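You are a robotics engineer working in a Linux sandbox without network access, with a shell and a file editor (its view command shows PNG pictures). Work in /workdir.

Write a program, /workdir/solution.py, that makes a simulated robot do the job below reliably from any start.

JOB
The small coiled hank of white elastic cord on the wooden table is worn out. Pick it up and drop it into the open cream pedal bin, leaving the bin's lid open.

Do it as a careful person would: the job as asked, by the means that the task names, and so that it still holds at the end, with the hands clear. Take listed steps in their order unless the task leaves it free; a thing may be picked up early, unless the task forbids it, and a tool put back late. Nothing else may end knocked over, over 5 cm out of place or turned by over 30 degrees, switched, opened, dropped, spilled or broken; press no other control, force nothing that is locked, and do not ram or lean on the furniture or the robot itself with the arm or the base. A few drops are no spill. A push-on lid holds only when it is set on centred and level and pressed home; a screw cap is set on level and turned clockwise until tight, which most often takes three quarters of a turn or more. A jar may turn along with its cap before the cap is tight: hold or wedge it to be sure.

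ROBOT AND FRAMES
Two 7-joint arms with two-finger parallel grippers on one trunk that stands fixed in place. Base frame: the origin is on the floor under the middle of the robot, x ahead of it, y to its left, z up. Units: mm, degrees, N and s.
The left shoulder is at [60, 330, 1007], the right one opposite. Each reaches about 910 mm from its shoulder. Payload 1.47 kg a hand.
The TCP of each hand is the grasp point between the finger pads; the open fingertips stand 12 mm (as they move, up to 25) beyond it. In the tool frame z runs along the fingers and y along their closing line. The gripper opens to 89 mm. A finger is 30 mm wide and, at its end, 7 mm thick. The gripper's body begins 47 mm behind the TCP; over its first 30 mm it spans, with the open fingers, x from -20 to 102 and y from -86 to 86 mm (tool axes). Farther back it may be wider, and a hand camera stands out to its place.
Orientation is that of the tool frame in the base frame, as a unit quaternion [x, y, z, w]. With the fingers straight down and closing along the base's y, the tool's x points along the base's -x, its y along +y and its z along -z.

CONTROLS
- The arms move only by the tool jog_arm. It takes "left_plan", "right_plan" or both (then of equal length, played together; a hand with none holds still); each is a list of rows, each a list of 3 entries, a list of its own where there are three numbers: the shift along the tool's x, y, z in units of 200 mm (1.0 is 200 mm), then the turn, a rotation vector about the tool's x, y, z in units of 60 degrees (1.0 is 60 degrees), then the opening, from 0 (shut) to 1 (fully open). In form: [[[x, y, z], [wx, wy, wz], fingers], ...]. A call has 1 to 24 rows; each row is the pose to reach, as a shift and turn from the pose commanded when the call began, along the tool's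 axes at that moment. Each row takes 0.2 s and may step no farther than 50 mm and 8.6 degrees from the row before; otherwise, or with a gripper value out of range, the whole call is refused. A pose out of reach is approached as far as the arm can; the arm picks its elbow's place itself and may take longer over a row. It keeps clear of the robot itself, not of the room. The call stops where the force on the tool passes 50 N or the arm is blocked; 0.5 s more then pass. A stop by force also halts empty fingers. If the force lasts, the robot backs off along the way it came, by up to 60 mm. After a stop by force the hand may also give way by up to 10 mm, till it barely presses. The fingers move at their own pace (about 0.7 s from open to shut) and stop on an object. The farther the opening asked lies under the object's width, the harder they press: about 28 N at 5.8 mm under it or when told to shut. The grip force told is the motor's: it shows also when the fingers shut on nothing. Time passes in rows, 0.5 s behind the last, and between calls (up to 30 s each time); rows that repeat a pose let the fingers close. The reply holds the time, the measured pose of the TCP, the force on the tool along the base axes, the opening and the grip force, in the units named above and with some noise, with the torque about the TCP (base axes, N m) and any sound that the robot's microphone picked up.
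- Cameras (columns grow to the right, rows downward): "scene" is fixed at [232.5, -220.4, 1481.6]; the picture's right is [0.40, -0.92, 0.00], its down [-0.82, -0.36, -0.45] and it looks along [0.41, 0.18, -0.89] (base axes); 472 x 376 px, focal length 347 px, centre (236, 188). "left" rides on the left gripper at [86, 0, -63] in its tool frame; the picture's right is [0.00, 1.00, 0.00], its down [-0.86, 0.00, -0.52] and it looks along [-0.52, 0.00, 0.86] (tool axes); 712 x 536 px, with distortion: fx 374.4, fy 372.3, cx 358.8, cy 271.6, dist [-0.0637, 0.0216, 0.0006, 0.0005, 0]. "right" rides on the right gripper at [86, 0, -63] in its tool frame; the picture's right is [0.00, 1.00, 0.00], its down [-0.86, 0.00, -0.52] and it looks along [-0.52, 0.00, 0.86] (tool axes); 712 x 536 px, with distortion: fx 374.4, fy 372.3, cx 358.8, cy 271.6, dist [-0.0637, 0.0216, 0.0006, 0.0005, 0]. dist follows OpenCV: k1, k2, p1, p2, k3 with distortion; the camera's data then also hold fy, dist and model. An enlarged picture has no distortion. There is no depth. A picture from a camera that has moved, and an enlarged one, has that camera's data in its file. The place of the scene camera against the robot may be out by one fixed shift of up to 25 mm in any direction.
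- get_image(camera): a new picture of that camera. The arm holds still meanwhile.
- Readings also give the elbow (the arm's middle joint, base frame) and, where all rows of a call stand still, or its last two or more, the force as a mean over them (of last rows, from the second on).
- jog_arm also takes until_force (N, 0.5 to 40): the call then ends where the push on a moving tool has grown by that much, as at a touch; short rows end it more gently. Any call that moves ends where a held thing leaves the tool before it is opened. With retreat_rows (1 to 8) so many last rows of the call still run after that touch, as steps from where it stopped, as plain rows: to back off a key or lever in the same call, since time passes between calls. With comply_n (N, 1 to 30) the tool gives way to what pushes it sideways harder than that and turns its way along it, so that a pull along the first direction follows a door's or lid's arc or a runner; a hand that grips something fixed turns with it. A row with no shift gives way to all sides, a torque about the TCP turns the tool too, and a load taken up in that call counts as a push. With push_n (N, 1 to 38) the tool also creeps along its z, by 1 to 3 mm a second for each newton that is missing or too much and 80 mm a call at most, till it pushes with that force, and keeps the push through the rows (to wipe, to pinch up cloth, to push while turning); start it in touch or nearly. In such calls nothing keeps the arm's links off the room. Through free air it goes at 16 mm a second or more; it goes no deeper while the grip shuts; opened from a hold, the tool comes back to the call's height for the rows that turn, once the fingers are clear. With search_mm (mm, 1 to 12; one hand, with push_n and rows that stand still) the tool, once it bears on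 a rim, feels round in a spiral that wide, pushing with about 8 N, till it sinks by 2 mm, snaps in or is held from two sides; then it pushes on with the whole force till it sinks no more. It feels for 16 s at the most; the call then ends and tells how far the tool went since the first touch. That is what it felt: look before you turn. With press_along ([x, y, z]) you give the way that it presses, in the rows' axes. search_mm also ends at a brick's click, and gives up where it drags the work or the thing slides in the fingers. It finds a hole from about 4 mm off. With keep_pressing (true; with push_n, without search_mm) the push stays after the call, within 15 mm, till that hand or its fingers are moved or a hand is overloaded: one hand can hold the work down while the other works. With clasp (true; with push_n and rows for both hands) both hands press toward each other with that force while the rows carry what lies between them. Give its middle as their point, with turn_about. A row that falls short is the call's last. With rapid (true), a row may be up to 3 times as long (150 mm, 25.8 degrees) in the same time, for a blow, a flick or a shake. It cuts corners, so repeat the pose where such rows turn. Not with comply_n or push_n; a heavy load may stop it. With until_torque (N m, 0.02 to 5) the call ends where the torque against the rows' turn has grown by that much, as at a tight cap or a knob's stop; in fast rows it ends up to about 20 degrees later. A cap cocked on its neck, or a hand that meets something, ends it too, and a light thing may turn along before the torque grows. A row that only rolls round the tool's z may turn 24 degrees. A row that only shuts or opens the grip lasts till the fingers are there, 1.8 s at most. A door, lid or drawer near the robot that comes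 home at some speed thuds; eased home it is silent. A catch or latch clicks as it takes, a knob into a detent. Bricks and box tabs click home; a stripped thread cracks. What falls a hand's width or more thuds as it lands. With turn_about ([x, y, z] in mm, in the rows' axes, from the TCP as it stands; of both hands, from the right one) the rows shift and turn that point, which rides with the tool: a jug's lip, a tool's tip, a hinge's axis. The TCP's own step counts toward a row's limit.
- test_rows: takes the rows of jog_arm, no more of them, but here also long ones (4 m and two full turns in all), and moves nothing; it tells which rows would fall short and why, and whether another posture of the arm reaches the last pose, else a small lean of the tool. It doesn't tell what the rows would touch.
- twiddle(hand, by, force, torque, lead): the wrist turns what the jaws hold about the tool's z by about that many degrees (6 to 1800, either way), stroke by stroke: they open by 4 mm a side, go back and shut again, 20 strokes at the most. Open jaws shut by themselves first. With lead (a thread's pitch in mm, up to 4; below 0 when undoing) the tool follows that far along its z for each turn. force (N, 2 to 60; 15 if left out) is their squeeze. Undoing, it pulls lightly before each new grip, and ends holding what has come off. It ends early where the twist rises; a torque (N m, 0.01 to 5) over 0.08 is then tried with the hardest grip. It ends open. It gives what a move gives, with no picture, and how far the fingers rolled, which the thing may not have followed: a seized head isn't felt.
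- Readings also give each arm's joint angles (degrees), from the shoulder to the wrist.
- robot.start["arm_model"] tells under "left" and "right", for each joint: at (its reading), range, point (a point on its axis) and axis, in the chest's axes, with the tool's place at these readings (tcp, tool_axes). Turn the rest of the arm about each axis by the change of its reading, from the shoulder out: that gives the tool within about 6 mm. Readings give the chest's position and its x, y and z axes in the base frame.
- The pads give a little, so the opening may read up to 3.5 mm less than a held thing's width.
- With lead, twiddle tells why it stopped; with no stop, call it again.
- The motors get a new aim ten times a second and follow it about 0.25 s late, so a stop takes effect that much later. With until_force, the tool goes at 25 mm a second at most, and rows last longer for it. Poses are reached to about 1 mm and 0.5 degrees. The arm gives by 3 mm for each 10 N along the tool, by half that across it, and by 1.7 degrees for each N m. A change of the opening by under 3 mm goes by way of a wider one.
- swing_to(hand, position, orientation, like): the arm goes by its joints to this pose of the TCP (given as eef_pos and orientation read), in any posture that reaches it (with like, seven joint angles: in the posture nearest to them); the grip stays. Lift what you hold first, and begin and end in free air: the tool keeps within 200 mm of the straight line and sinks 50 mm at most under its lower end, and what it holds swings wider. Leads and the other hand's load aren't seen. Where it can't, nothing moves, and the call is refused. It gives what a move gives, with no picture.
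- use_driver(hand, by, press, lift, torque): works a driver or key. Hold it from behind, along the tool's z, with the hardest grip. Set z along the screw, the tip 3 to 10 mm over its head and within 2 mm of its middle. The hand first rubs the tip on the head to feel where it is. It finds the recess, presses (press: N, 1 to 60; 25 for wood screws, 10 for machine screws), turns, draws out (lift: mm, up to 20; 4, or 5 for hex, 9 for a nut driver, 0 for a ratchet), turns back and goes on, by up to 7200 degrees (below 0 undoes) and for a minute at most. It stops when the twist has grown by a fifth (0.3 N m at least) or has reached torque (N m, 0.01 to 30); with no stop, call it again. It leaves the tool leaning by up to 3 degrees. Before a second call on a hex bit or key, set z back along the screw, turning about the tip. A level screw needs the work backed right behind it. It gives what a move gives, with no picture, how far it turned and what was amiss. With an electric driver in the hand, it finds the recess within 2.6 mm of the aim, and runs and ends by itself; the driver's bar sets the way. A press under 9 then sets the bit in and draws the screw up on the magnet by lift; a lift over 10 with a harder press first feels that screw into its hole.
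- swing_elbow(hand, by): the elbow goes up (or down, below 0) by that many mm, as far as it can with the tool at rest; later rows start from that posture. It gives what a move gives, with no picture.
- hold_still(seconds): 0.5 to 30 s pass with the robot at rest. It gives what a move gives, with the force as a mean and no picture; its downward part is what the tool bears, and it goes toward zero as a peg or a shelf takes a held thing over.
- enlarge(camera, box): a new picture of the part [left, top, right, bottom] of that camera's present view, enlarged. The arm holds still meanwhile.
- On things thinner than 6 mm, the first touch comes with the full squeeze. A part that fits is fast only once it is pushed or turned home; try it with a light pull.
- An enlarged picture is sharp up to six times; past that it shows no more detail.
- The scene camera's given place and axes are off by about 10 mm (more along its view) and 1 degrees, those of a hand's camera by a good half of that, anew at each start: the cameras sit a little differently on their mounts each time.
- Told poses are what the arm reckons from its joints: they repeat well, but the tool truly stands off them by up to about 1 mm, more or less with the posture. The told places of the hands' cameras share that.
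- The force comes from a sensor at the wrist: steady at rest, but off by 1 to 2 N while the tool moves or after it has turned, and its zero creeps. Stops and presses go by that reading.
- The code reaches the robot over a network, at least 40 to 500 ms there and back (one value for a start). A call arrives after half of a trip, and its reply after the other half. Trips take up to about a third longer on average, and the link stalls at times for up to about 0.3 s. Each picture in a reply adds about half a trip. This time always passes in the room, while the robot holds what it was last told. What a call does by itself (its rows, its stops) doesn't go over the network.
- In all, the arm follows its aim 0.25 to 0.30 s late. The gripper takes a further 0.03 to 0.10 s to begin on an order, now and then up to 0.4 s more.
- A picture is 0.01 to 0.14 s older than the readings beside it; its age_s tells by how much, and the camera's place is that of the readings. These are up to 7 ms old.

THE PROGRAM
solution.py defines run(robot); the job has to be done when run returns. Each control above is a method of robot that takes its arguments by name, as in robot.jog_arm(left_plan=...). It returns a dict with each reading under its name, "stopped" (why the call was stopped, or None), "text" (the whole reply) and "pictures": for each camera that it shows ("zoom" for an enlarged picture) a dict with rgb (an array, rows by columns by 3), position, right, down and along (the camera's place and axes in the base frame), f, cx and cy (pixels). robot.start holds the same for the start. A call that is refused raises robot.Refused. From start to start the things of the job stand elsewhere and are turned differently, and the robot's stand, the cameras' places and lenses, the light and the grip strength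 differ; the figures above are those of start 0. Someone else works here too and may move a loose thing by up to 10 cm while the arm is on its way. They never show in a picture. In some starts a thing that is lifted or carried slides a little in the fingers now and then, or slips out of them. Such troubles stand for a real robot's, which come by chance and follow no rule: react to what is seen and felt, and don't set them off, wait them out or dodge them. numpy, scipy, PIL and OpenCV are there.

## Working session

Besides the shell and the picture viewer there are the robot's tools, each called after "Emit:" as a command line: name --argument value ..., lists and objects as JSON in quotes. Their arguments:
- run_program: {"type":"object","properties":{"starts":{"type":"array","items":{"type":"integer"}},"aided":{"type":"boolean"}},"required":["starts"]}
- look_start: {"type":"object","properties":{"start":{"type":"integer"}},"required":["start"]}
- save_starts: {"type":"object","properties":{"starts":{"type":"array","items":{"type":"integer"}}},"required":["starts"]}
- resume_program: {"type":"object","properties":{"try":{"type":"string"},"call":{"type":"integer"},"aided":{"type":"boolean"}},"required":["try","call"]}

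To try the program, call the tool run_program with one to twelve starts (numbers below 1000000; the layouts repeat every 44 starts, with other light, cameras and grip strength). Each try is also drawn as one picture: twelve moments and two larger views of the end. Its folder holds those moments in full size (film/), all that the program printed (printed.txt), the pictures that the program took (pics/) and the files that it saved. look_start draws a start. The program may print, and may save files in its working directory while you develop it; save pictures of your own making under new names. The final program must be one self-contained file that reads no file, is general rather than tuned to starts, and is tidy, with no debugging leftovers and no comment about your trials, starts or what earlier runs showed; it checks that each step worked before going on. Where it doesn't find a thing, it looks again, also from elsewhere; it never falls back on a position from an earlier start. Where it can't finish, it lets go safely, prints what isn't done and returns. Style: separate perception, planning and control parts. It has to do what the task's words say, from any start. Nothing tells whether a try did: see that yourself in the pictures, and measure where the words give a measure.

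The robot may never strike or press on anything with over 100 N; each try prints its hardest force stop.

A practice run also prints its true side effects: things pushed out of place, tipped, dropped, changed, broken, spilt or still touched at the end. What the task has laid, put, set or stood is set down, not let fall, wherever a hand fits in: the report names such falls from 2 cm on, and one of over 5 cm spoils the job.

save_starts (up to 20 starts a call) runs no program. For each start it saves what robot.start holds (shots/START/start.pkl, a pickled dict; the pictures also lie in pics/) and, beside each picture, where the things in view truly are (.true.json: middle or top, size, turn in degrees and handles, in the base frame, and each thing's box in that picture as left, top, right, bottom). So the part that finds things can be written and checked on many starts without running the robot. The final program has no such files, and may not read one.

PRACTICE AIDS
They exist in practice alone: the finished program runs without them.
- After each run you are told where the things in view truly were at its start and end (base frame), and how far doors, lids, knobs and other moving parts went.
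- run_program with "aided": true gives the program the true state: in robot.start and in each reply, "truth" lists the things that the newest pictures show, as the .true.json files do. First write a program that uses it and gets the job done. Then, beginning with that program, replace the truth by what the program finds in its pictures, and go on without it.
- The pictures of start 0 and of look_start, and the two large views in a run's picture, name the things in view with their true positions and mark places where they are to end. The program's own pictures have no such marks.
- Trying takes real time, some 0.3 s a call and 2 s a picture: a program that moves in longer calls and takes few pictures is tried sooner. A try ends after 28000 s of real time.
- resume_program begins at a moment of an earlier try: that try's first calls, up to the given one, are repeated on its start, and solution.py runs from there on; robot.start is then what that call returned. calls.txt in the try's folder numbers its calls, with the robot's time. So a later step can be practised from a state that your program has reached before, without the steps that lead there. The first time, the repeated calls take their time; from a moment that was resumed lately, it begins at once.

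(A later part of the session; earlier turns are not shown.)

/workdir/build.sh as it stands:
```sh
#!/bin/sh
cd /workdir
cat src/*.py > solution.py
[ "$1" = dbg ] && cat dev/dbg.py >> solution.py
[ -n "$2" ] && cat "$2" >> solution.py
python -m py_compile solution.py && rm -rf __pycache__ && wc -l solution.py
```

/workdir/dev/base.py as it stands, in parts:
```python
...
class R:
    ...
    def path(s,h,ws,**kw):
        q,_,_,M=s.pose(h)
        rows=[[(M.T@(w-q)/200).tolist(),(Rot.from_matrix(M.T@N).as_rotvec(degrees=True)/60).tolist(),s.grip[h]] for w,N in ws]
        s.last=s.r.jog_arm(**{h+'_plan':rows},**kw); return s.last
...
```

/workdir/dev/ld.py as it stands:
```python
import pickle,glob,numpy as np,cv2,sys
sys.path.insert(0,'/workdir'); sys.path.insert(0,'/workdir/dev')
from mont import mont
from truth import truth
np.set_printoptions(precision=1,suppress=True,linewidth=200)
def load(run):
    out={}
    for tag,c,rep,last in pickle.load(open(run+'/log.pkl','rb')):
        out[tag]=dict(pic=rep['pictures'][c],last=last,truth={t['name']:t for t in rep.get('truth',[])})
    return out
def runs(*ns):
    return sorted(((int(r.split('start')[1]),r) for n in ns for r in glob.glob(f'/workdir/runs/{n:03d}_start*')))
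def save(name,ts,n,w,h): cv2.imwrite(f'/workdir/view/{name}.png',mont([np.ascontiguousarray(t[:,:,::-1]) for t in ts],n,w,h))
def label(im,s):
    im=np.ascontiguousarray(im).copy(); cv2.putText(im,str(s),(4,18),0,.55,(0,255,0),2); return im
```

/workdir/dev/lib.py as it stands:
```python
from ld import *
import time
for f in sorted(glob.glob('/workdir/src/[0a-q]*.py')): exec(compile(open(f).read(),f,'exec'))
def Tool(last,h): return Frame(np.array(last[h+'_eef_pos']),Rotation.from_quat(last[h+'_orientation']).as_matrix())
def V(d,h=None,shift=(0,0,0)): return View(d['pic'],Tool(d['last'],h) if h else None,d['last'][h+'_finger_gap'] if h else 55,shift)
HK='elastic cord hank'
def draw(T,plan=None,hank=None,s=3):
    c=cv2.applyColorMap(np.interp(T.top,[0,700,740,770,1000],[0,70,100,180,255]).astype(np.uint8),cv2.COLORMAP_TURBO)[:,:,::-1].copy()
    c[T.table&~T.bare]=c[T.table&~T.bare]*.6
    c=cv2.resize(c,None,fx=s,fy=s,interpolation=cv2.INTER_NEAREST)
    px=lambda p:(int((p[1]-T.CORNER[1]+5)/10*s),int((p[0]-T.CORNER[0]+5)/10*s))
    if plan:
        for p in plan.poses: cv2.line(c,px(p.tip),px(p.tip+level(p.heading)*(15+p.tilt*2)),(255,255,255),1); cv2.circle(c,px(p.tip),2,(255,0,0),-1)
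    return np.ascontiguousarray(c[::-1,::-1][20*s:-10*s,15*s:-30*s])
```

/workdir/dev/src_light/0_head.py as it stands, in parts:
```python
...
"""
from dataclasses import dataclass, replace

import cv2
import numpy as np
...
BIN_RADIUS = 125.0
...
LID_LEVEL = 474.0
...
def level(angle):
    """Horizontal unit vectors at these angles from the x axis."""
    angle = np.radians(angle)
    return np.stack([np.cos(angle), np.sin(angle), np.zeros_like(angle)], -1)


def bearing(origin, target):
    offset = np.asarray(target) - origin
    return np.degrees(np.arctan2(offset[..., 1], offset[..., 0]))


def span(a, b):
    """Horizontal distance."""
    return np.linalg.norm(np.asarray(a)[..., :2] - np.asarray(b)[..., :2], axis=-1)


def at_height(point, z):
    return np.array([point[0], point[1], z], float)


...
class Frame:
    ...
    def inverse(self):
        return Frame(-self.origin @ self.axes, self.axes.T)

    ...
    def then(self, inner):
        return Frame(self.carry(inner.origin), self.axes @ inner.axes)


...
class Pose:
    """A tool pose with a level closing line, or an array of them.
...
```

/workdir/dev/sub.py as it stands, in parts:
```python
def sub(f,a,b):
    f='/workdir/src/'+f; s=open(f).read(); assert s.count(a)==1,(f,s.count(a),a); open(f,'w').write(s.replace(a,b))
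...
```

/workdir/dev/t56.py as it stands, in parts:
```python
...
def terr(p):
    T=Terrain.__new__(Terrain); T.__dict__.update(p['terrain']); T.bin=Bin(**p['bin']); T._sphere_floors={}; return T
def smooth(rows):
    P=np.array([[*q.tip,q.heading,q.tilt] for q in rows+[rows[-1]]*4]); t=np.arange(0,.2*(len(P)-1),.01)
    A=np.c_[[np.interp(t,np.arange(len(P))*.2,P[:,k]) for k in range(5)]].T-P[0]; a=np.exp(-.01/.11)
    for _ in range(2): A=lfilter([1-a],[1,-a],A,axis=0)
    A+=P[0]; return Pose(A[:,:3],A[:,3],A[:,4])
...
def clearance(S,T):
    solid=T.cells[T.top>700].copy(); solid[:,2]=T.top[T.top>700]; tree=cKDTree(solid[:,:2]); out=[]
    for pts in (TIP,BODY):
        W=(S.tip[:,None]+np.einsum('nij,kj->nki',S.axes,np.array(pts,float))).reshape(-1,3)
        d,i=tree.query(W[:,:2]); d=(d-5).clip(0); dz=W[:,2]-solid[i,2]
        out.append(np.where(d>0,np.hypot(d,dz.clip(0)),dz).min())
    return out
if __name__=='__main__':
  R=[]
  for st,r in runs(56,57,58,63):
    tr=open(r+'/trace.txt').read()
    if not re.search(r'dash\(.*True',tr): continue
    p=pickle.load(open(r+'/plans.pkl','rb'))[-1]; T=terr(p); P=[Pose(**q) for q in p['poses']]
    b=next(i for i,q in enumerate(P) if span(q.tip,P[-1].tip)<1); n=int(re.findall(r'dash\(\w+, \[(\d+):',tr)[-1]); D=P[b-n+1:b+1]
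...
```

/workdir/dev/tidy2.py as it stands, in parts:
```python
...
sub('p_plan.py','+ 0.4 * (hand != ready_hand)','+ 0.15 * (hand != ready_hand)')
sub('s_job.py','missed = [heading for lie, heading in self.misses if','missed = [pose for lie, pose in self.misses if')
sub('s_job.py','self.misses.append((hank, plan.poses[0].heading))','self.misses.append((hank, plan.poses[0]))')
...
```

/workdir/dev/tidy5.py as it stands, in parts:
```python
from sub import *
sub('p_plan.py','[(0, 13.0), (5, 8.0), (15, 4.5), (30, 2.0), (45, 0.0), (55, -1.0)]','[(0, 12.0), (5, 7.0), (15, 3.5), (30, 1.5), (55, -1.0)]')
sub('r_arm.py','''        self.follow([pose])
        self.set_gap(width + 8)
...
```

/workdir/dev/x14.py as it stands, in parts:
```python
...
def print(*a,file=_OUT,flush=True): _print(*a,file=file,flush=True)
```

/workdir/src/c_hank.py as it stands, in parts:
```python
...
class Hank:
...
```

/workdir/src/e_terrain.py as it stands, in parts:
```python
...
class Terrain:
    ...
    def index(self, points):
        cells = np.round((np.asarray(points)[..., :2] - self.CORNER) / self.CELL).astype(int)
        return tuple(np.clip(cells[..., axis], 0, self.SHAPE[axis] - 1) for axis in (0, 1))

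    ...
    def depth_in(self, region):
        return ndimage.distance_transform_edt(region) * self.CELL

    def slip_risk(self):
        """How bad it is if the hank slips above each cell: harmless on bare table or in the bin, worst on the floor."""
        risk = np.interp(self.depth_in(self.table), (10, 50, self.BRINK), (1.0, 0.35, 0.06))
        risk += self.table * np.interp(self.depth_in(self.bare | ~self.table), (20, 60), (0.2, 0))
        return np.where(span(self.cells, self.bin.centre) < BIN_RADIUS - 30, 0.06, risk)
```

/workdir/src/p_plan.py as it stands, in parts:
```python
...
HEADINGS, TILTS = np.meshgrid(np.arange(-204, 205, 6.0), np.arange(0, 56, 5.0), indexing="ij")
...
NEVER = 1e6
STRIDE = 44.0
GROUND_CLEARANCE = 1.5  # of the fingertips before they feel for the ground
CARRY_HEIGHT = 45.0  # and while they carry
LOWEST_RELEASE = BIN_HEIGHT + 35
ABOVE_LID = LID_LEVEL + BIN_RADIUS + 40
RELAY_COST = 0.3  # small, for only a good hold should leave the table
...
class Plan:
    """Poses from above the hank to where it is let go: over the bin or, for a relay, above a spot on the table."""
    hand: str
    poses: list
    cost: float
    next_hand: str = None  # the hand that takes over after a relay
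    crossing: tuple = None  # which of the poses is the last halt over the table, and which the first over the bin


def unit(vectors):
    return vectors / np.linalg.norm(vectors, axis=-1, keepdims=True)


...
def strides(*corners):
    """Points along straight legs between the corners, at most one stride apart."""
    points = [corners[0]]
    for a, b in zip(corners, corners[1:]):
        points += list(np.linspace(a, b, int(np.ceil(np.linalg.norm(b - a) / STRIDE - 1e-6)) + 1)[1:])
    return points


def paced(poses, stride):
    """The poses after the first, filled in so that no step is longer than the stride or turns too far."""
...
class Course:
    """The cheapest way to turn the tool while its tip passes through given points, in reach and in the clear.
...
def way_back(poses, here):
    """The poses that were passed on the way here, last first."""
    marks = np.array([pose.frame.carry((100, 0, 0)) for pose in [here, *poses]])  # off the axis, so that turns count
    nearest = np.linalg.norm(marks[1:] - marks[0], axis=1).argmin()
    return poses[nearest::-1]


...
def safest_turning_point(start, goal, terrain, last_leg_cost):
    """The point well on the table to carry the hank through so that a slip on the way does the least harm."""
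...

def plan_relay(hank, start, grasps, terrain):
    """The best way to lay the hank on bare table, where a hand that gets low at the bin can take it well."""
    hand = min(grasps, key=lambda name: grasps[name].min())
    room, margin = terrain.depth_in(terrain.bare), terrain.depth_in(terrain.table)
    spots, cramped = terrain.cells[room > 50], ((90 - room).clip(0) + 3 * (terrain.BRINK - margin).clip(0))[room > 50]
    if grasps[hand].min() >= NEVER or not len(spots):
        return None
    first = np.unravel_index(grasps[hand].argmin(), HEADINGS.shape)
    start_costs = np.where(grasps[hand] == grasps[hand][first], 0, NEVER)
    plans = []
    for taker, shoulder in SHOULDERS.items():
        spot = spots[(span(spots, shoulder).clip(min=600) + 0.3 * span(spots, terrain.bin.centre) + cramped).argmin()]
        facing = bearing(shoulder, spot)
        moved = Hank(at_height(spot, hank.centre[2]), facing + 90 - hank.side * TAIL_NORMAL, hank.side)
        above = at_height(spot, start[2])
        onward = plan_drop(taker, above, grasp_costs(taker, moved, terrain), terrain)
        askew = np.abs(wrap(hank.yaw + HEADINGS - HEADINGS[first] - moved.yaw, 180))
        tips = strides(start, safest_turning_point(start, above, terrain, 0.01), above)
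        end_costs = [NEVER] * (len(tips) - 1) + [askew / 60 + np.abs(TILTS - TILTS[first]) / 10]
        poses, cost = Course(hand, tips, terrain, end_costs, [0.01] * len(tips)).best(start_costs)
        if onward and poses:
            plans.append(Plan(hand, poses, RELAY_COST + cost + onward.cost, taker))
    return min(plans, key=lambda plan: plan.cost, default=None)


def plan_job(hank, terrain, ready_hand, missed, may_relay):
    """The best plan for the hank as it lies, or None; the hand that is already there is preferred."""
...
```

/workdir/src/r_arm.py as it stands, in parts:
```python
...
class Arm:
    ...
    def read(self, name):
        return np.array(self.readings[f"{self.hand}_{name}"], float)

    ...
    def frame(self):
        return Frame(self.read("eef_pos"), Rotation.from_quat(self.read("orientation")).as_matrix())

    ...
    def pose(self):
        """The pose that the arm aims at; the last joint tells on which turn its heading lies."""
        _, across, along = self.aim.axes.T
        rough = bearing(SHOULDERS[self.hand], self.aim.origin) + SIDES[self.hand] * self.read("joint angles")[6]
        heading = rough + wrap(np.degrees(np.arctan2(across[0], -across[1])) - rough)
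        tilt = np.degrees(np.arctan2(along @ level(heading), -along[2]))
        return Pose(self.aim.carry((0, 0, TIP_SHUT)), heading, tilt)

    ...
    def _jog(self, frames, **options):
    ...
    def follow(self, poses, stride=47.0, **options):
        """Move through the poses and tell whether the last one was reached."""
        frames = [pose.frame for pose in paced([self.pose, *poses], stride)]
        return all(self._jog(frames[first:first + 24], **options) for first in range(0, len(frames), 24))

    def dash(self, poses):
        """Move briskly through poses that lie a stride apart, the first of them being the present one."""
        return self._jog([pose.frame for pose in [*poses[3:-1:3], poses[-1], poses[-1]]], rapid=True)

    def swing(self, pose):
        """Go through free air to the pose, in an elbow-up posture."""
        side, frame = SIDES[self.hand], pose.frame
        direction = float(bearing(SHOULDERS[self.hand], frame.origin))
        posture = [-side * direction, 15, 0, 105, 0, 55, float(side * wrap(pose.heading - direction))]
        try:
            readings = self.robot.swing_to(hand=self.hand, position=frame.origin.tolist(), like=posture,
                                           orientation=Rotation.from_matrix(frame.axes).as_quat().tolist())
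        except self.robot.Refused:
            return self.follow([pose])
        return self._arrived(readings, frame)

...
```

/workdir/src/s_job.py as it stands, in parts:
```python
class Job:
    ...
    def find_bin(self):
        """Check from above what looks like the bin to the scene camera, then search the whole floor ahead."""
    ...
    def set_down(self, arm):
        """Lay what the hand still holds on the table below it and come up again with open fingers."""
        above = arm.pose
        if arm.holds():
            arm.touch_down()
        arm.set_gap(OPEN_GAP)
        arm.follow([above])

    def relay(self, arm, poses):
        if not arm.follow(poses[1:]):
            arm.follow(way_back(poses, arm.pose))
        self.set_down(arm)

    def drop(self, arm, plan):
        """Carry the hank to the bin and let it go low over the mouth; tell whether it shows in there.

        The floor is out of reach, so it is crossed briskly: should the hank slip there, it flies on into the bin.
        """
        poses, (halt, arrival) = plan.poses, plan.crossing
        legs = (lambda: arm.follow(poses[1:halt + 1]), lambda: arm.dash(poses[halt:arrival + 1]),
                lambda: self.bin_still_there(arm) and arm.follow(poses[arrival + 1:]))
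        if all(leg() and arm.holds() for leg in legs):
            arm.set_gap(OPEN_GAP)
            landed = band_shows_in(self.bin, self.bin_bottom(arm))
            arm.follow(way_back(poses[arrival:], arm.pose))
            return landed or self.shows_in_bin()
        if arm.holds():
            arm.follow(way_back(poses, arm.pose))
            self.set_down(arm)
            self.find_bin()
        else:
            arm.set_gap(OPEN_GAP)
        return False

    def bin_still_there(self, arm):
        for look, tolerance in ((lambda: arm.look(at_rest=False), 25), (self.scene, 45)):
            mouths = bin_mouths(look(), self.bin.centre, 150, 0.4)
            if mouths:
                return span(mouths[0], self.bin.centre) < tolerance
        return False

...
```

```bash
cd /workdir; rm -rf dev/src_v9; cp -r src dev/src_v9; cat > dev/t57.py <<'E'
# 3-D ballistic exposure and clearance of the crossing on logged terrains, for the present src
import sys,re,lib
from lib import *
from t56 import terr,smooth,clearance
from multiprocessing import Pool
g=9810
def exposure(S,T,rng):
    X=S.tip; V=np.gradient(X,.01,axis=0); n=len(X); N=80
    a=rng.uniform(0,6.28,(n,N)); sp=rng.uniform(0,300,(n,N))
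    v=V[:,None,:]+np.stack([sp*np.cos(a),sp*np.sin(a),0*sp],-1); x=X[:,None,:]+0*v
    ft=lambda zt:(v[...,2]+np.sqrt(np.maximum(v[...,2]**2+2*g*(x[...,2]-zt),0)))/g
    xt=x+v*ft(750)[...,None]; ont=T.table[T.index(xt)]&(x[...,2]>750)
    v2=v*rng.uniform(.5,1,(n,N,1))*(1,1,0); s2=np.linalg.norm(v2,axis=-1,keepdims=True)
    b=rng.uniform(0,6.28,(n,N)); stop=xt+v2*s2/(g)+(rng.uniform(0,1.2,(n,N))*(x[...,2]-750))[...,None]*np.stack([np.cos(b),np.sin(b),0*b],-1)
    stay=ont&T.table[T.index(stop)]
    out=T.depth_in(~T.table)[T.index(stop)]; d=unit(stop*(1,1,0)-xt*(1,1,0)+1e-6)
    L=np.where(ont[...,None],stop+d*(np.sqrt(g*out)*.287-out)[...,None],x+v*ft(345)[...,None])
    inb=span(L,T.bin.centre)<115; pf=np.interp(x[...,2],(630,790),(0,.7))
    fl=(~stay&~inb).mean(1); fg=((~stay&inb)*pf).mean(1); s=np.linalg.norm(V,axis=1)
    return np.array([fl.sum()*.01,fg.sum()*.01,(fl*s).sum()*.01,(fg*s).sum()*.01])
def rows_old(D): return [D[0],*D[3:-1:3],D[-1]]
def rows_new(D,step=148):
    fine=paced(D,4.0); rows=[D[0]]
    for p,q in zip(fine,fine[1:]):
        s=rows[-1].frame.inverse.then(q.frame)
        if np.linalg.norm(s.origin)>step or np.degrees(Rotation.from_matrix(s.axes).magnitude())>25: rows.append(p)
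    return rows+[fine[-1]]
def make_routes(beyond,z0,cap,shares):
    def routes_to_bin(start, terrain):
        centre = terrain.bin.centre; off=terrain.depth_in(~terrain.table)
        halts = [(safest_turning_point(start, centre, terrain, 0.6), 0.0)] * bool(terrain.table[terrain.index(start)])
        for halt, halt_cost in halts + [(start, 0.5)]:
            for drop in [centre, *(centre + 45 * level(np.arange(0, 360, 60.0)))]:
                line = np.linspace(halt, halt+cap*(at_height(drop, start[2])-halt), 60)
                knee = line[(off[terrain.index(line)] < beyond)[1:].sum()]
                for share in shares:
                    arrival = at_height(drop, z0 + share * (start[2] - z0))
                    yield halt, knee, arrival, halt_cost + span(drop, centre) / 150 + 0.4 * share
    return routes_to_bin
OLD=lib.routes_to_bin
def cases():
    out=[]
    for st,r in runs(56,57,58,63):
        try: tr=open(r+'/trace.txt').read()
        except: continue
        if 'dash(' not in tr: continue
        P=[p for p in pickle.load(open(r+'/plans.pkl','rb')) if p['poses'] and p['poses'][-1]['tip'][2]<700]
        if P: out.append((st,P[-1]))
    return out
def one(a):
    (st,p),design=a; T=terr(p); h=Hank(**p['hank'])
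    lib.routes_to_bin=OLD if design[0] is None else make_routes(*design[0])
    plan=plan_job(h,T,p['args'][0],[],False)
    if not plan: return None
    a,b=plan.crossing; D=plan.poses[a:b+1]; S=smooth((rows_new if design[1] else rows_old)(D))
    return [*exposure(S,T,np.random.default_rng(0)),*clearance(S,T),plan.cost,D[-1].tip[2],plan.poses[-1].tip[2],st]
if __name__=='__main__':
    C=cases(); print(len(C))
    for design in eval(sys.argv[1]):
        with Pool(int(__import__('os').cpu_count())) as pool: R=np.array([r for r in pool.map(one,[(c,design) for c in C]) if r])
        m=R.mean(0); print(design,len(R),f'time {m[0]:.3f}+{m[1]:.3f}={m[0]+m[1]:.3f} dist {m[2]:.0f}+{m[3]:.0f}={m[2]+m[3]:.0f} tip',np.sort(R[:,4])[:4].round(),'body',np.sort(R[:,5])[:4].round(),f'cost {m[6]:.2f} arr {m[7]:.0f} rel {m[8]:.0f}',flush=True)
E
cd dev; nproc; time OMP_NUM_THREADS=1 python t57.py "[(None,0),(None,1),((55,600,.65,(0,.5,1)),1),((55,560,.65,(0,.33,.67,1)),1)]"
```

```text
2
46
(None, 0) 46 time 0.119+0.244=0.363 dist 55+104=159 tip [-17. -16.  -0.   1.] body [-22.  -4.  -3.   1.] cost 0.31 arr 639 rel 392
(None, 1) 46 time 0.090+0.224=0.313 dist 45+105=149 tip [-33. -23. -18.  -5.] body [-30. -23. -13.  -7.] cost 0.31 arr 639 rel 392
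((55, 600, 0.65, (0, 0.5, 1)), 1) 46 time 0.100+0.159=0.259 dist 50+92=142 tip [-37. -34. -13.   1.] body [-60. -53. -33. -16.] cost 0.32 arr 600 rel 392
((55, 560, 0.65, (0, 0.33, 0.67, 1)), 1) 46 time 0.111+0.135=0.246 dist 57+79=135 tip [-49. -25. -20.  -7.] body [-69. -60. -55. -44.] cost 0.32 arr 560 rel 390
real	1m53.694s
user	3m32.719s
sys	0m0.808s
```

```bash
cd /workdir/dev; cat > t58.py <<'E'
from t57 import *
design=((55,580,.65,(0,.4,.7,1)),1)
def two(c):
    st,p=c; T=terr(p); h=Hank(**p['hank']); lib.routes_to_bin=make_routes(*design[0])
    plan=plan_job(h,T,p['args'][0],[],False); a,b=plan.crossing; D=plan.poses[a:b+1]; R=rows_new(D); S=smooth(R); cl=clearance(S,T)
    if min(cl)>5: return None
    fine=paced(D,4.0); P=Pose(np.array([q.tip for q in fine]),np.array([q.heading for q in fine]),np.array([q.tilt for q in fine]))
    off=T.depth_in(~T.table)-T.depth_in(T.table)
    s=f'{st} {plan.hand} smoothed {np.round(cl)} planned {np.round(clearance(P,T))} bearing {bearing(D[0].tip,D[-1].tip):.0f}\n   plan '+' '.join(f'({off[T.index(q.tip)]:.0f} z{q.tip[2]:.0f} h{q.heading:.0f} t{q.tilt:.0f})' for q in D)+'\n   rows '+' '.join(f'({off[T.index(q.tip)]:.0f} z{q.tip[2]:.0f})' for q in R)
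    im=draw(T,plan); return s,label(im,st)
if __name__=='__main__':
    with Pool(2) as pool: R=[r for r in pool.map(two,cases()) if r]
    for s,_ in R: print(s)
    save('knee',[im for _,im in R][:12],4,465,330)
E
OMP_NUM_THREADS=1 python t58.py
```

```text
21 left smoothed [2. 9.] planned [20. 31.] bearing -136
   plan (-100 z791 h-66 t0) (-70 z791 h-66 t0) (-36 z791 h-66 t0) (10 z791 h-66 t0) (50 z791 h-66 t0) (71 z756 h-66 t0) (85 z721 h-66 t0) (99 z685 h-66 t0) (120 z650 h-66 t0) (141 z615 h-66 t0) (156 z580 h-66 t0)
   rows (-100 z791) (28 z791) (113 z668) (156 z580)
101 right smoothed [-18.   2.] planned [7. 9.] bearing -116
   plan (-106 z796 h66 t20) (-64 z796 h60 t20) (-36 z796 h54 t20) (14 z796 h48 t25) (22 z760 h42 t30) (28 z724 h36 t35) (36 z688 h30 t40) (50 z652 h24 t45) (57 z616 h18 t45) (71 z580 h12 t45)
   rows (-106 z796) (14 z767) (50 z652) (71 z580)
107 left smoothed [-3. 17.] planned [27. 29.] bearing -115
   plan (-51 z796 h-6 t5) (-30 z796 h-12 t5) (14 z796 h-18 t10) (50 z796 h-24 t15) (64 z765 h-24 t15) (86 z734 h-24 t15) (108 z703 h-24 t15) (130 z672 h-24 t15) (153 z642 h-24 t15) (175 z611 h-24 t15) (197 z580 h-24 t15)
   rows (-51 z796) (64 z771) (153 z651) (197 z580)
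112 right smoothed [22.  1.] planned [38.  0.] bearing -128
   plan (-36 z794 h72 t15) (14 z794 h72 t10) (50 z794 h72 t5) (85 z767 h72 t0) (113 z740 h72 t0) (141 z714 h72 t0) (170 z687 h72 t0) (198 z660 h72 t0) (226 z633 h72 t0) (255 z607 h72 t0) (290 z580 h72 t0)
   rows (-36 z794) (113 z740) (219 z641) (290 z580)
113 left smoothed [  4. -48.] planned [ 35. -30.] bearing 171
   plan (-57 z797 h-18 t0) (-28 z797 h-24 t0) (10 z797 h-30 t0) (51 z797 h-36 t0) (61 z760 h-42 t0) (71 z724 h-48 t0) (81 z688 h-54 t5) (92 z652 h-54 t0) (102 z616 h-54 t0) (112 z580 h-54 t0)
   rows (-57 z797) (61 z757) (102 z616) (112 z580)
115 right smoothed [  0. -59.] planned [ 35. -48.] bearing -122
   plan (-71 z794 h18 t5) (-36 z794 h12 t5) (14 z794 h6 t5) (50 z794 h0 t5) (64 z758 h-6 t5) (78 z723 h-6 t5) (85 z687 h-6 t5) (106 z651 h-12 t0) (120 z616 h-12 t0) (127 z580 h-12 t0)
   rows (-71 z794) (71 z748) (120 z609) (127 z580)
134 right smoothed [  9. -19.] planned [38. -3.] bearing -151
   plan (-106 z792 h6 t5) (-71 z792 h6 t5) (-28 z792 h6 t5) (14 z792 h6 t5) (50 z792 h6 t5) (71 z757 h6 t5) (85 z721 h6 t5) (106 z686 h6 t5) (120 z651 h6 t0) (141 z615 h6 t0) (163 z580 h6 t0)
   rows (-106 z792) (42 z792) (120 z668) (163 z580)
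140 left smoothed [-69. -44.] planned [-33. -41.] bearing -124
   plan (-106 z795 h-12 t20) (-71 z795 h-12 t25) (-36 z795 h-6 t30) (10 z795 h0 t35) (10 z759 h6 t40) (22 z723 h0 t45) (28 z687 h-6 t50) (42 z652 h-6 t55) (57 z616 h-6 t50) (57 z580 h-6 t50)
   rows (-106 z795) (10 z770) (42 z632) (57 z580)
145 right smoothed [-43. -40.] planned [  9. -28.] bearing -132
   plan (-103 z793 h-6 t25) (-63 z793 h-12 t25) (-28 z793 h-18 t25) (22 z793 h-24 t25) (36 z758 h-24 t25) (50 z722 h-24 t25) (57 z687 h-24 t25) (64 z651 h-30 t25) (78 z616 h-30 t25) (85 z580 h-30 t25)
   rows (-103 z793) (36 z737) (85 z598) (85 z580)
148 right smoothed [11. -2.] planned [40.  8.] bearing -128
   plan (-28 z795 h12 t5) (14 z795 h12 t5) (42 z795 h12 t5) (71 z759 h12 t5) (92 z723 h12 t5) (120 z687 h12 t5) (141 z652 h12 t0) (170 z616 h12 t0) (191 z580 h12 t0)
   rows (-28 z795) (106 z717) (177 z593) (191 z580)
150 left smoothed [16.  4.] planned [41.  8.] bearing -175
   plan (-78 z796 h-24 t0) (-50 z796 h-24 t0) (-28 z796 h-24 t0) (20 z796 h-24 t0) (50 z796 h-24 t0) (80 z760 h-24 t0) (100 z724 h-24 t0) (130 z688 h-24 t0) (150 z652 h-24 t0) (170 z616 h-18 t0) (200 z580 h-12 t5)
   rows (-78 z796) (60 z789) (140 z668) (200 z580)
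153 left smoothed [ 1. 21.] planned [36. 43.] bearing -135
   plan (-100 z791 h-72 t0) (-70 z791 h-72 t0) (-40 z791 h-72 t0) (10 z791 h-72 t0) (50 z791 h-72 t0) (78 z756 h-72 t0) (92 z721 h-72 t0) (106 z685 h-72 t0) (127 z650 h-72 t0) (149 z615 h-72 t0) (163 z580 h-72 t0)
   rows (-100 z791) (22 z791) (120 z675) (163 z580)
155 right smoothed [ 9. -1.] planned [38.  9.] bearing -67
   plan (-100 z792 h30 t0) (-60 z792 h30 t0) (-30 z792 h30 t0) (20 z792 h30 t0) (50 z792 h30 t0) (70 z757 h30 t0) (90 z721 h30 t0) (110 z686 h30 t0) (130 z651 h30 t0) (150 z615 h30 t0) (170 z580 h30 t0)
   rows (-100 z792) (40 z792) (120 z673) (170 z580)
```

View /workdir/view/knee.png

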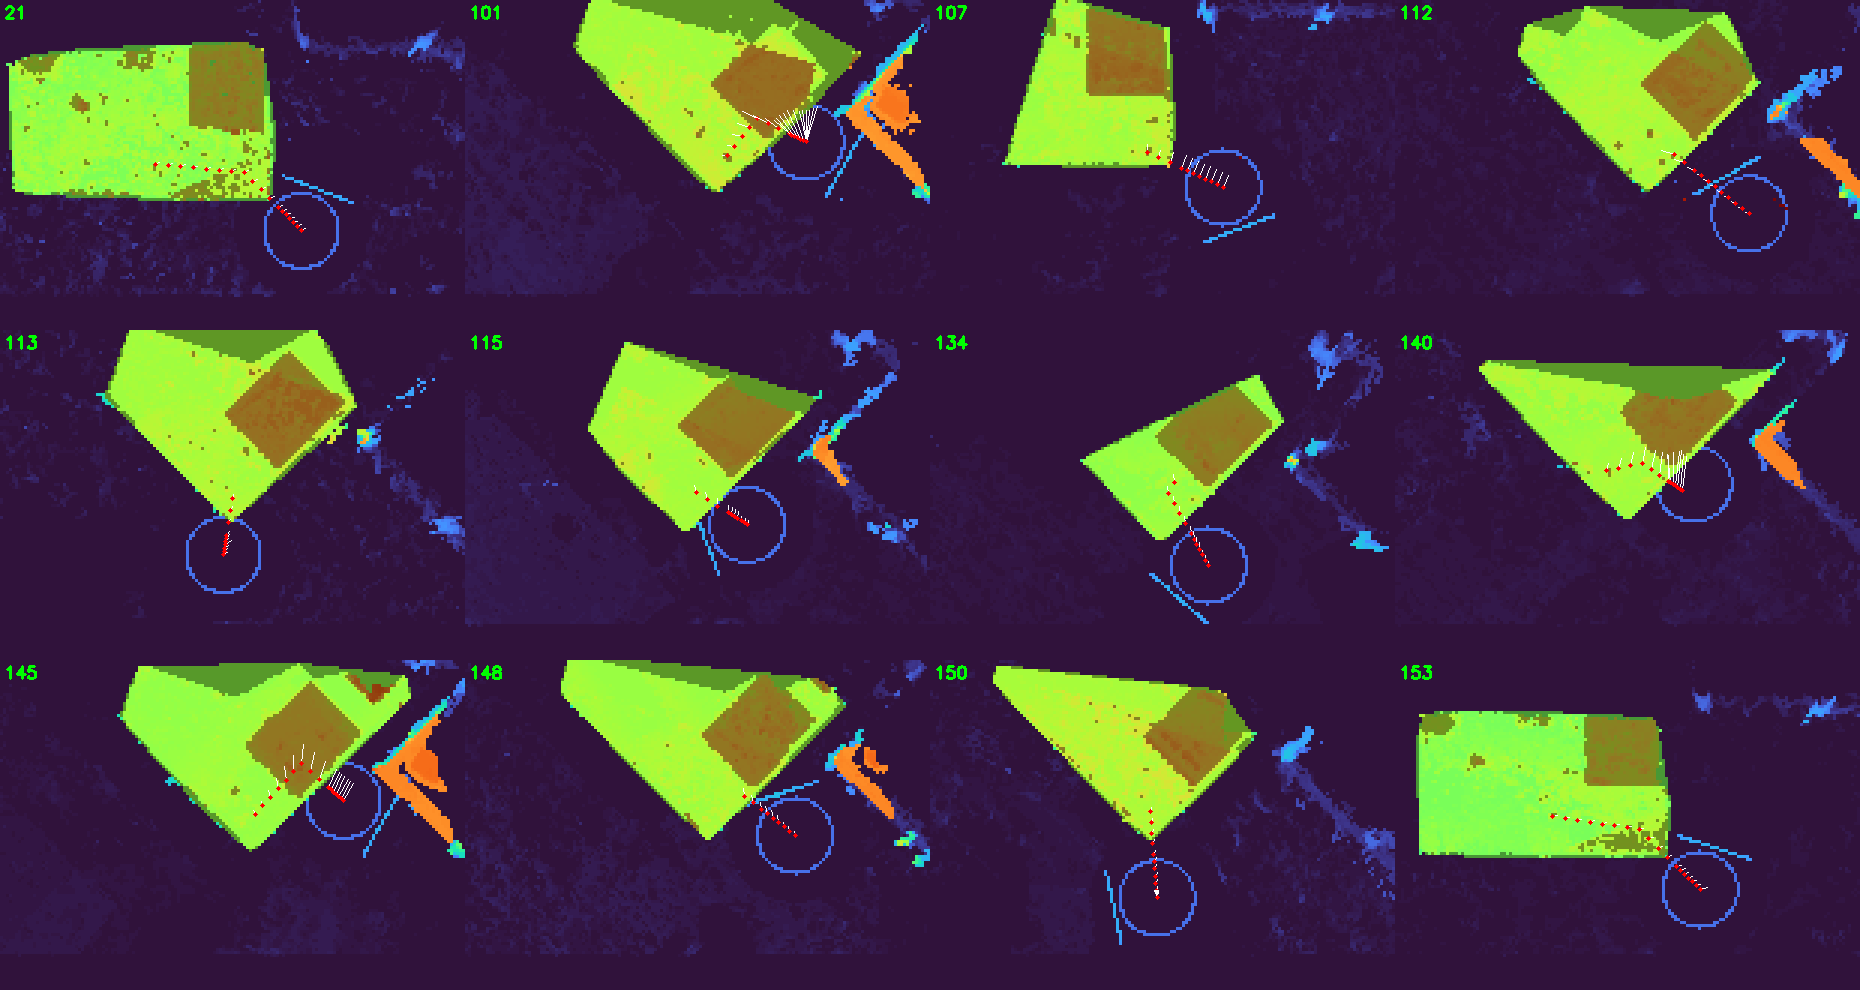

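```bash
cd /workdir; grep -l 'bin_still_there -> False' runs/*/trace.txt
cat > /tmp/e1.py <<'E'
import sys; sys.path.insert(0,'/workdir/dev')
from sub import *
sub('p_plan.py','''STRIDE = 44.0
''','''STRIDE = 44.0
DASH_ROW = 142.0  # the tip's step in a rapid row
LAG = np.array([0.13, 0.22, 0.20, 0.16, 0.11, 0.08, 0.05, 0.03, 0.02])  # share of each past aim, three to a row
''')
sub('p_plan.py','ABOVE_LID = LID_LEVEL + BIN_RADIUS + 40','ABOVE_LID = LID_LEVEL + BIN_RADIUS')
sub('p_plan.py','''    crossing: tuple = None  # which of the poses is the last halt over the table, and which the first over the bin
''','''    legs: tuple = None  # to the bin: the poses to the last halt, the rapid rows across the floor, the poses down
''')
between('p_plan.py','def routes_to_bin','def plan_relay','''def routes_to_bin(start, terrain):
    """Ways to the bin: last halt, end of the level run, arrival above the mouth, and a cost. Low arrivals are best."""
    centre, off_table = terrain.bin.centre, terrain.depth_in(~terrain.table)
    halts = [(safest_turning_point(start, centre, terrain, 0.6), 0.0)] * bool(terrain.table[terrain.index(start)])
    drops = [centre, *(centre + 45 * level(np.arange(0, 360, 60.0)))]
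    for (halt, halt_cost), drop, overrun, share in product(halts + [(start, 0.5)], drops, (45, 90), (0.0, 0.4, 1.0)):
        run = np.linspace(halt, at_height(drop, start[2]), 80)
        knee = run[np.count_nonzero(off_table[terrain.index(run[1:])] < overrun)]
        arrival = at_height(drop, ABOVE_LID + share * (start[2] - ABOVE_LID))
        yield (halt, knee, arrival), halt_cost + span(drop, centre) / 150 + overrun / 900 + 0.4 * share


def rapid_rows(corners):
    """Aims a rapid row apart along the legs between the corners, and the points, three to a row, that the tip passes.

    The tool follows its aim late and so cuts the corners.
    """
    def between(points, marks, places):
        return np.transpose([np.interp(places, marks, values) for values in np.transpose(points)])

    marks = np.cumsum([0, *np.linalg.norm(np.diff(corners, axis=0), axis=1)])
    aims = between(corners, marks, np.arange(0, marks[-1] + 2 * DASH_ROW, DASH_ROW))
    thirds = between(aims, 3 * np.arange(len(aims)), np.arange(3 * len(aims) - 2))
    return aims[1:], ndimage.convolve1d(thirds, LAG, axis=0, mode="nearest", origin=-1)[1:-1]


def plan_drop(hand, start, start_costs, terrain):
    """The best way from `start` to a low release over the bin's mouth."""
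    risk, best = terrain.slip_risk(), None
    for corners, route_cost in sorted(routes_to_bin(start, terrain), key=lambda route: route[1]):
        if best and best.cost < route_cost + start_costs.min():
            break
        aims, passed = rapid_rows(corners)
        approach, descent = strides(start, corners[0]), strides(corners[-1], at_height(corners[-1], LOWEST_RELEASE))
        fall_costs = np.interp([tip[2] for tip in descent], (LOWEST_RELEASE, 500, 600, 800), (0, 0.6, 2.5, 8))
        end_costs = [NEVER] * (len(approach) + len(passed)) + [cost + TILTS / 400 for cost in fall_costs]
        wait_costs = [0.01 + 0.2 * risk[terrain.index(tip)] for tip in approach]
        wait_costs += [NEVER] * len(passed) + [0.05] * len(descent)
        poses, cost = Course(hand, [*approach, *passed, *descent], terrain, end_costs, wait_costs).best(start_costs)
        if poses and not (best and best.cost < cost + route_cost):
            halt = np.flatnonzero([np.array_equal(pose.tip, approach[-1]) for pose in poses])[-1]
            rows = [replace(pose, tip=aim) for aim, pose in zip(aims, poses[halt + 3::3])]
            best = Plan(hand, poses, cost + route_cost, legs=(poses[1:halt + 1], rows, poses[halt + 3 * len(rows):]))
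    return best


''')
sub('0_head.py','from dataclasses import dataclass, replace\n','from dataclasses import dataclass, replace\nfrom itertools import product\n')
between('r_arm.py','    def dash(','    def swing(','''    def dash(self, poses):
        """Move briskly, one rapid row to each pose."""
        return self._jog([pose.frame for pose in poses], rapid=True)

''')
sub('s_job.py','''        poses, (halt, arrival) = plan.poses, plan.crossing
        legs = (lambda: arm.follow(poses[1:halt + 1]), lambda: arm.dash(poses[halt:arrival + 1]),
                lambda: self.bin_still_there(arm) and arm.follow(poses[arrival + 1:]))
''','''        approach, crossing, descent = plan.legs
        legs = (lambda: arm.follow(approach), lambda: arm.dash(crossing),
                lambda: self.bin_still_there(arm) and arm.follow(descent[1:]))
''')
sub('s_job.py','arm.follow(way_back(poses[arrival:], arm.pose))','arm.follow(way_back(descent, arm.pose))')
sub('s_job.py','''            arm.follow(way_back(poses, arm.pose))
            self.set_down(arm)
            self.find_bin()''','''            arm.follow(way_back(plan.poses, arm.pose))
            self.set_down(arm)
            self.find_bin()''')
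E
python /tmp/e1.py; cd dev; cat > t59.py <<'E'
from t57 import *
import time
def two(c):
    st,p=c; T=terr(p); h=Hank(**p['hank']); t0=time.time()
    plan=plan_job(h,T,p['args'][0],[],False); dt=time.time()-t0
    if not plan: return [np.nan]*9+[dt,0,0,0,st]
    ap,rows,de=plan.legs; R=[(ap or plan.poses[:1])[-1]]+rows; S=smooth(R)
    steps=[a.frame.inverse.then(b.frame) for a,b in zip(R,R[1:])]
    assert np.allclose(rows[-1].tip,de[0].tip) and rows[-1].heading==de[0].heading
    dev=cKDTree(S.tip).query([q.tip for q in plan.poses[len(ap)+1:len(plan.poses)-len(de)]])[0].max()
    return [*exposure(S,T,np.random.default_rng(0)),*clearance(S,T),plan.cost,rows[-1].tip[2],plan.poses[-1].tip[2],dt,max(np.linalg.norm(s.origin) for s in steps),max(np.degrees(Rotation.from_matrix(s.axes).magnitude()) for s in steps),dev,st]
if __name__=='__main__':
    with Pool(2) as pool: R=np.array(pool.map(two,cases()))
    np.set_printoptions(precision=2)
    if len(sys.argv)>1: print(R)
    m=np.nanmean(R,0); print(np.isnan(R[:,0]).sum(),f'time {m[0]:.3f}+{m[1]:.3f}={m[0]+m[1]:.3f} dist {m[2]:.0f}+{m[3]:.0f}={m[2]+m[3]:.0f} tip',np.sort(R[:,4])[:4].round(),'body',np.sort(R[:,5])[:4].round(),f'cost {m[6]:.2f} arr {m[7]:.0f} rel {m[8]:.0f} max',R[:,9:13].max(0))
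E
OMP_NUM_THREADS=1 python t59.py v
```

```text
[[  0.18   0.13  71.46  74.49  24.65  39.1    0.29 599.   380.     0.52 142.    15.     2.63   0.  ]
 [  0.04   0.18  20.56 101.07   3.6   38.45   0.49 599.   423.8    0.41 142.     0.     3.57   3.  ]
 [  0.14   0.15  73.52  91.23  19.44  47.27   0.25 599.   380.     4.1  141.95  18.     3.52  15.  ]
 [  0.02   0.22   7.41 109.65  13.81  28.72   0.25 599.   380.     0.35 141.24   5.     3.83  21.  ]
 [  0.15   0.14  79.51  87.75  22.43  34.81   0.12 599.   380.     3.58 142.     0.     3.52  26.  ]
 [  0.23   0.12 123.78  77.4   27.61  46.42   0.2  599.   380.     3.23 142.     0.     3.52  89.  ]
 [  0.13   0.16  63.87  96.18  25.99  38.67   0.35 599.   380.     0.21 142.     0.     3.52 100.  ]
 [  0.01   0.18   5.08  81.79   3.73 -37.94   0.35 599.   380.     3.22 141.68  23.39   3.62 101.  ]
 [  0.17   0.13  84.    81.    21.68  36.44   0.54 599.   423.8    3.33 142.    18.68   3.44 103.  ]
 [  0.3    0.09 175.63  61.82  33.84  32.39   0.29 599.   380.     1.63 142.     0.     3.55 105.  ]
 [  0.06   0.17  20.45  85.77  15.99  26.45   0.32 599.   380.     0.24 142.     6.     1.97 106.  ]
 [  0.06   0.2   21.38 103.67   2.11  21.98   0.36 599.   423.8    0.36 142.    15.61   3.14 107.  ]
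 [  0.07   0.18  34.51 104.26  23.27  39.77   0.35 599.   380.     0.35 141.81  18.     3.55 108.  ]
 [  0.01   0.19   6.51  99.91   8.77  26.97   0.24 599.   380.     0.28 142.     0.     3.6  109.  ]
 [  0.1    0.17  49.36  98.81  19.94  25.92   0.1  599.   380.     1.44 142.    15.     3.52 110.  ]
 [  0.08   0.18  40.85 104.07  15.17  10.63   0.19 599.   380.     1.44 140.83  10.     3.53 110.  ]
 [  0.03   0.2   11.91 108.69  10.05  25.03   0.3  599.   380.     3.7  142.     0.     3.61 111.  ]
 [  0.21   0.12  78.14  71.31  23.12   0.64   0.86 599.   380.     2.98 142.    15.     2.51 112.  ]
 [  0.03   0.19   7.81  87.57   9.2  -55.69   0.13 599.   380.     0.26 141.73  20.57   2.66 113.  ]
 [  0.15   0.15  74.77  88.83  21.4   33.76   0.1  599.   380.     3.35 142.     0.     3.48 114.  ]
 [  0.01   0.19   2.2   85.79   2.63 -28.08   0.13 599.   380.     0.34 141.83  18.     2.44 115.  ]
 [  0.04   0.19  19.86 104.55   9.08  31.5    0.42 599.   380.     0.29 141.52  20.57   3.59 116.  ]
 [  0.22   0.12  96.22  72.41  20.67  39.96   0.09 599.   380.     0.28 142.     0.     3.44 117.  ]
 [  0.15   0.15  70.12  86.59  13.67  37.8    0.43 599.   380.     0.53 140.41  15.     3.45 132.  ]
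 [  0.24   0.12 128.8   73.48  26.23  49.83   0.11 599.   380.     3.3  142.     0.     3.51 133.  ]
 [  0.01   0.2    5.37 104.37  10.48  -4.26   0.15 599.   380.     0.28 142.     5.     3.63 134.  ]
 [  0.05   0.18  22.23 102.06   8.56  40.39   0.45 599.   423.8    0.39 142.     0.     3.57 135.  ]
 [  0.12   0.15  63.82  92.41  20.93  47.91   0.43 599.   423.8    0.36 142.     7.81   3.51 136.  ]
 [  0.22   0.12 121.26  76.64  27.04  59.57   0.29 599.   380.     0.21 142.     0.     3.54 137.  ]
 [  0.3    0.09 151.56  59.16  15.76  29.21   0.45 599.   380.     0.27 142.    15.     3.47 139.  ]
 [  0.02   0.19   7.7   88.5    2.34 -31.28   0.91 599.   467.6    2.31 142.    10.     3.65 140.  ]
 [  0.08   0.18  41.44 102.91  18.42  38.63   0.65 599.   467.6    1.41 142.     0.     3.53 141.  ]
 [  0.06   0.19  30.03 111.31  10.71  13.58   1.04 599.   380.     0.34 142.    15.     3.56 142.  ]
 [  0.2    0.13 107.09  78.45  26.77  53.86   0.19 599.   380.     3.43 142.    18.68   3.52 143.  ]
 [  0.15   0.14  78.99  86.14  25.79  52.46   1.71 599.   380.     0.21 142.     0.     3.53 144.  ]
 [  0.01   0.19   3.66  85.36   0.34 -14.48   0.17 599.   380.     3.43 142.53  18.     3.64 145.  ]
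 [  0.1    0.16  34.73  84.45  15.17  34.22   0.8  599.   467.6    1.19 142.     5.     2.17 146.  ]
 [  0.16   0.15  83.01  90.03  23.64  58.     0.49 599.   380.     4.31 142.    12.     3.53 147.  ]
 [  0.07   0.18  18.25  82.2   16.83   5.     0.12 599.   380.     2.62 140.95   5.     1.35 148.  ]
 [  0.28   0.1  161.14  64.53  20.66  47.23   0.69 599.   467.6    1.57 142.     7.81   3.55 149.  ]
 [  0.05   0.2   21.4  105.2   14.22   4.34   0.15 599.   380.     0.24 142.    13.     3.44 150.  ]
 [  0.05   0.19  22.05 106.51  14.15  32.51   0.15 599.   380.     0.33 142.     0.     3.59 151.  ]
 [  0.07   0.18  32.32 101.51  20.93  44.69   0.22 599.   380.     0.28 142.     0.     3.56 152.  ]
 [  0.02   0.18  10.91  97.02   2.19  24.84   0.21 599.   380.     0.22 142.     0.     3.63 153.  ]
 [  0.09   0.18  46.07 104.46  24.39  46.41   0.23 599.   380.     1.43 142.32  18.68   3.51 154.  ]
 [  0.02   0.2    9.19 105.95   9.06   3.25   0.1  599.   380.     3.   142.     0.     3.63 155.  ]]
0 time 0.108+0.163=0.271 dist 53+91=144 tip [0. 2. 2. 2.] body [-56. -38. -31. -28.] cost 0.37 arr 599 rel 392 max [  4.31 142.53  23.39   3.83]
```

```bash
cd /workdir; ./build.sh dbg
```

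```text
1296 solution.py
```

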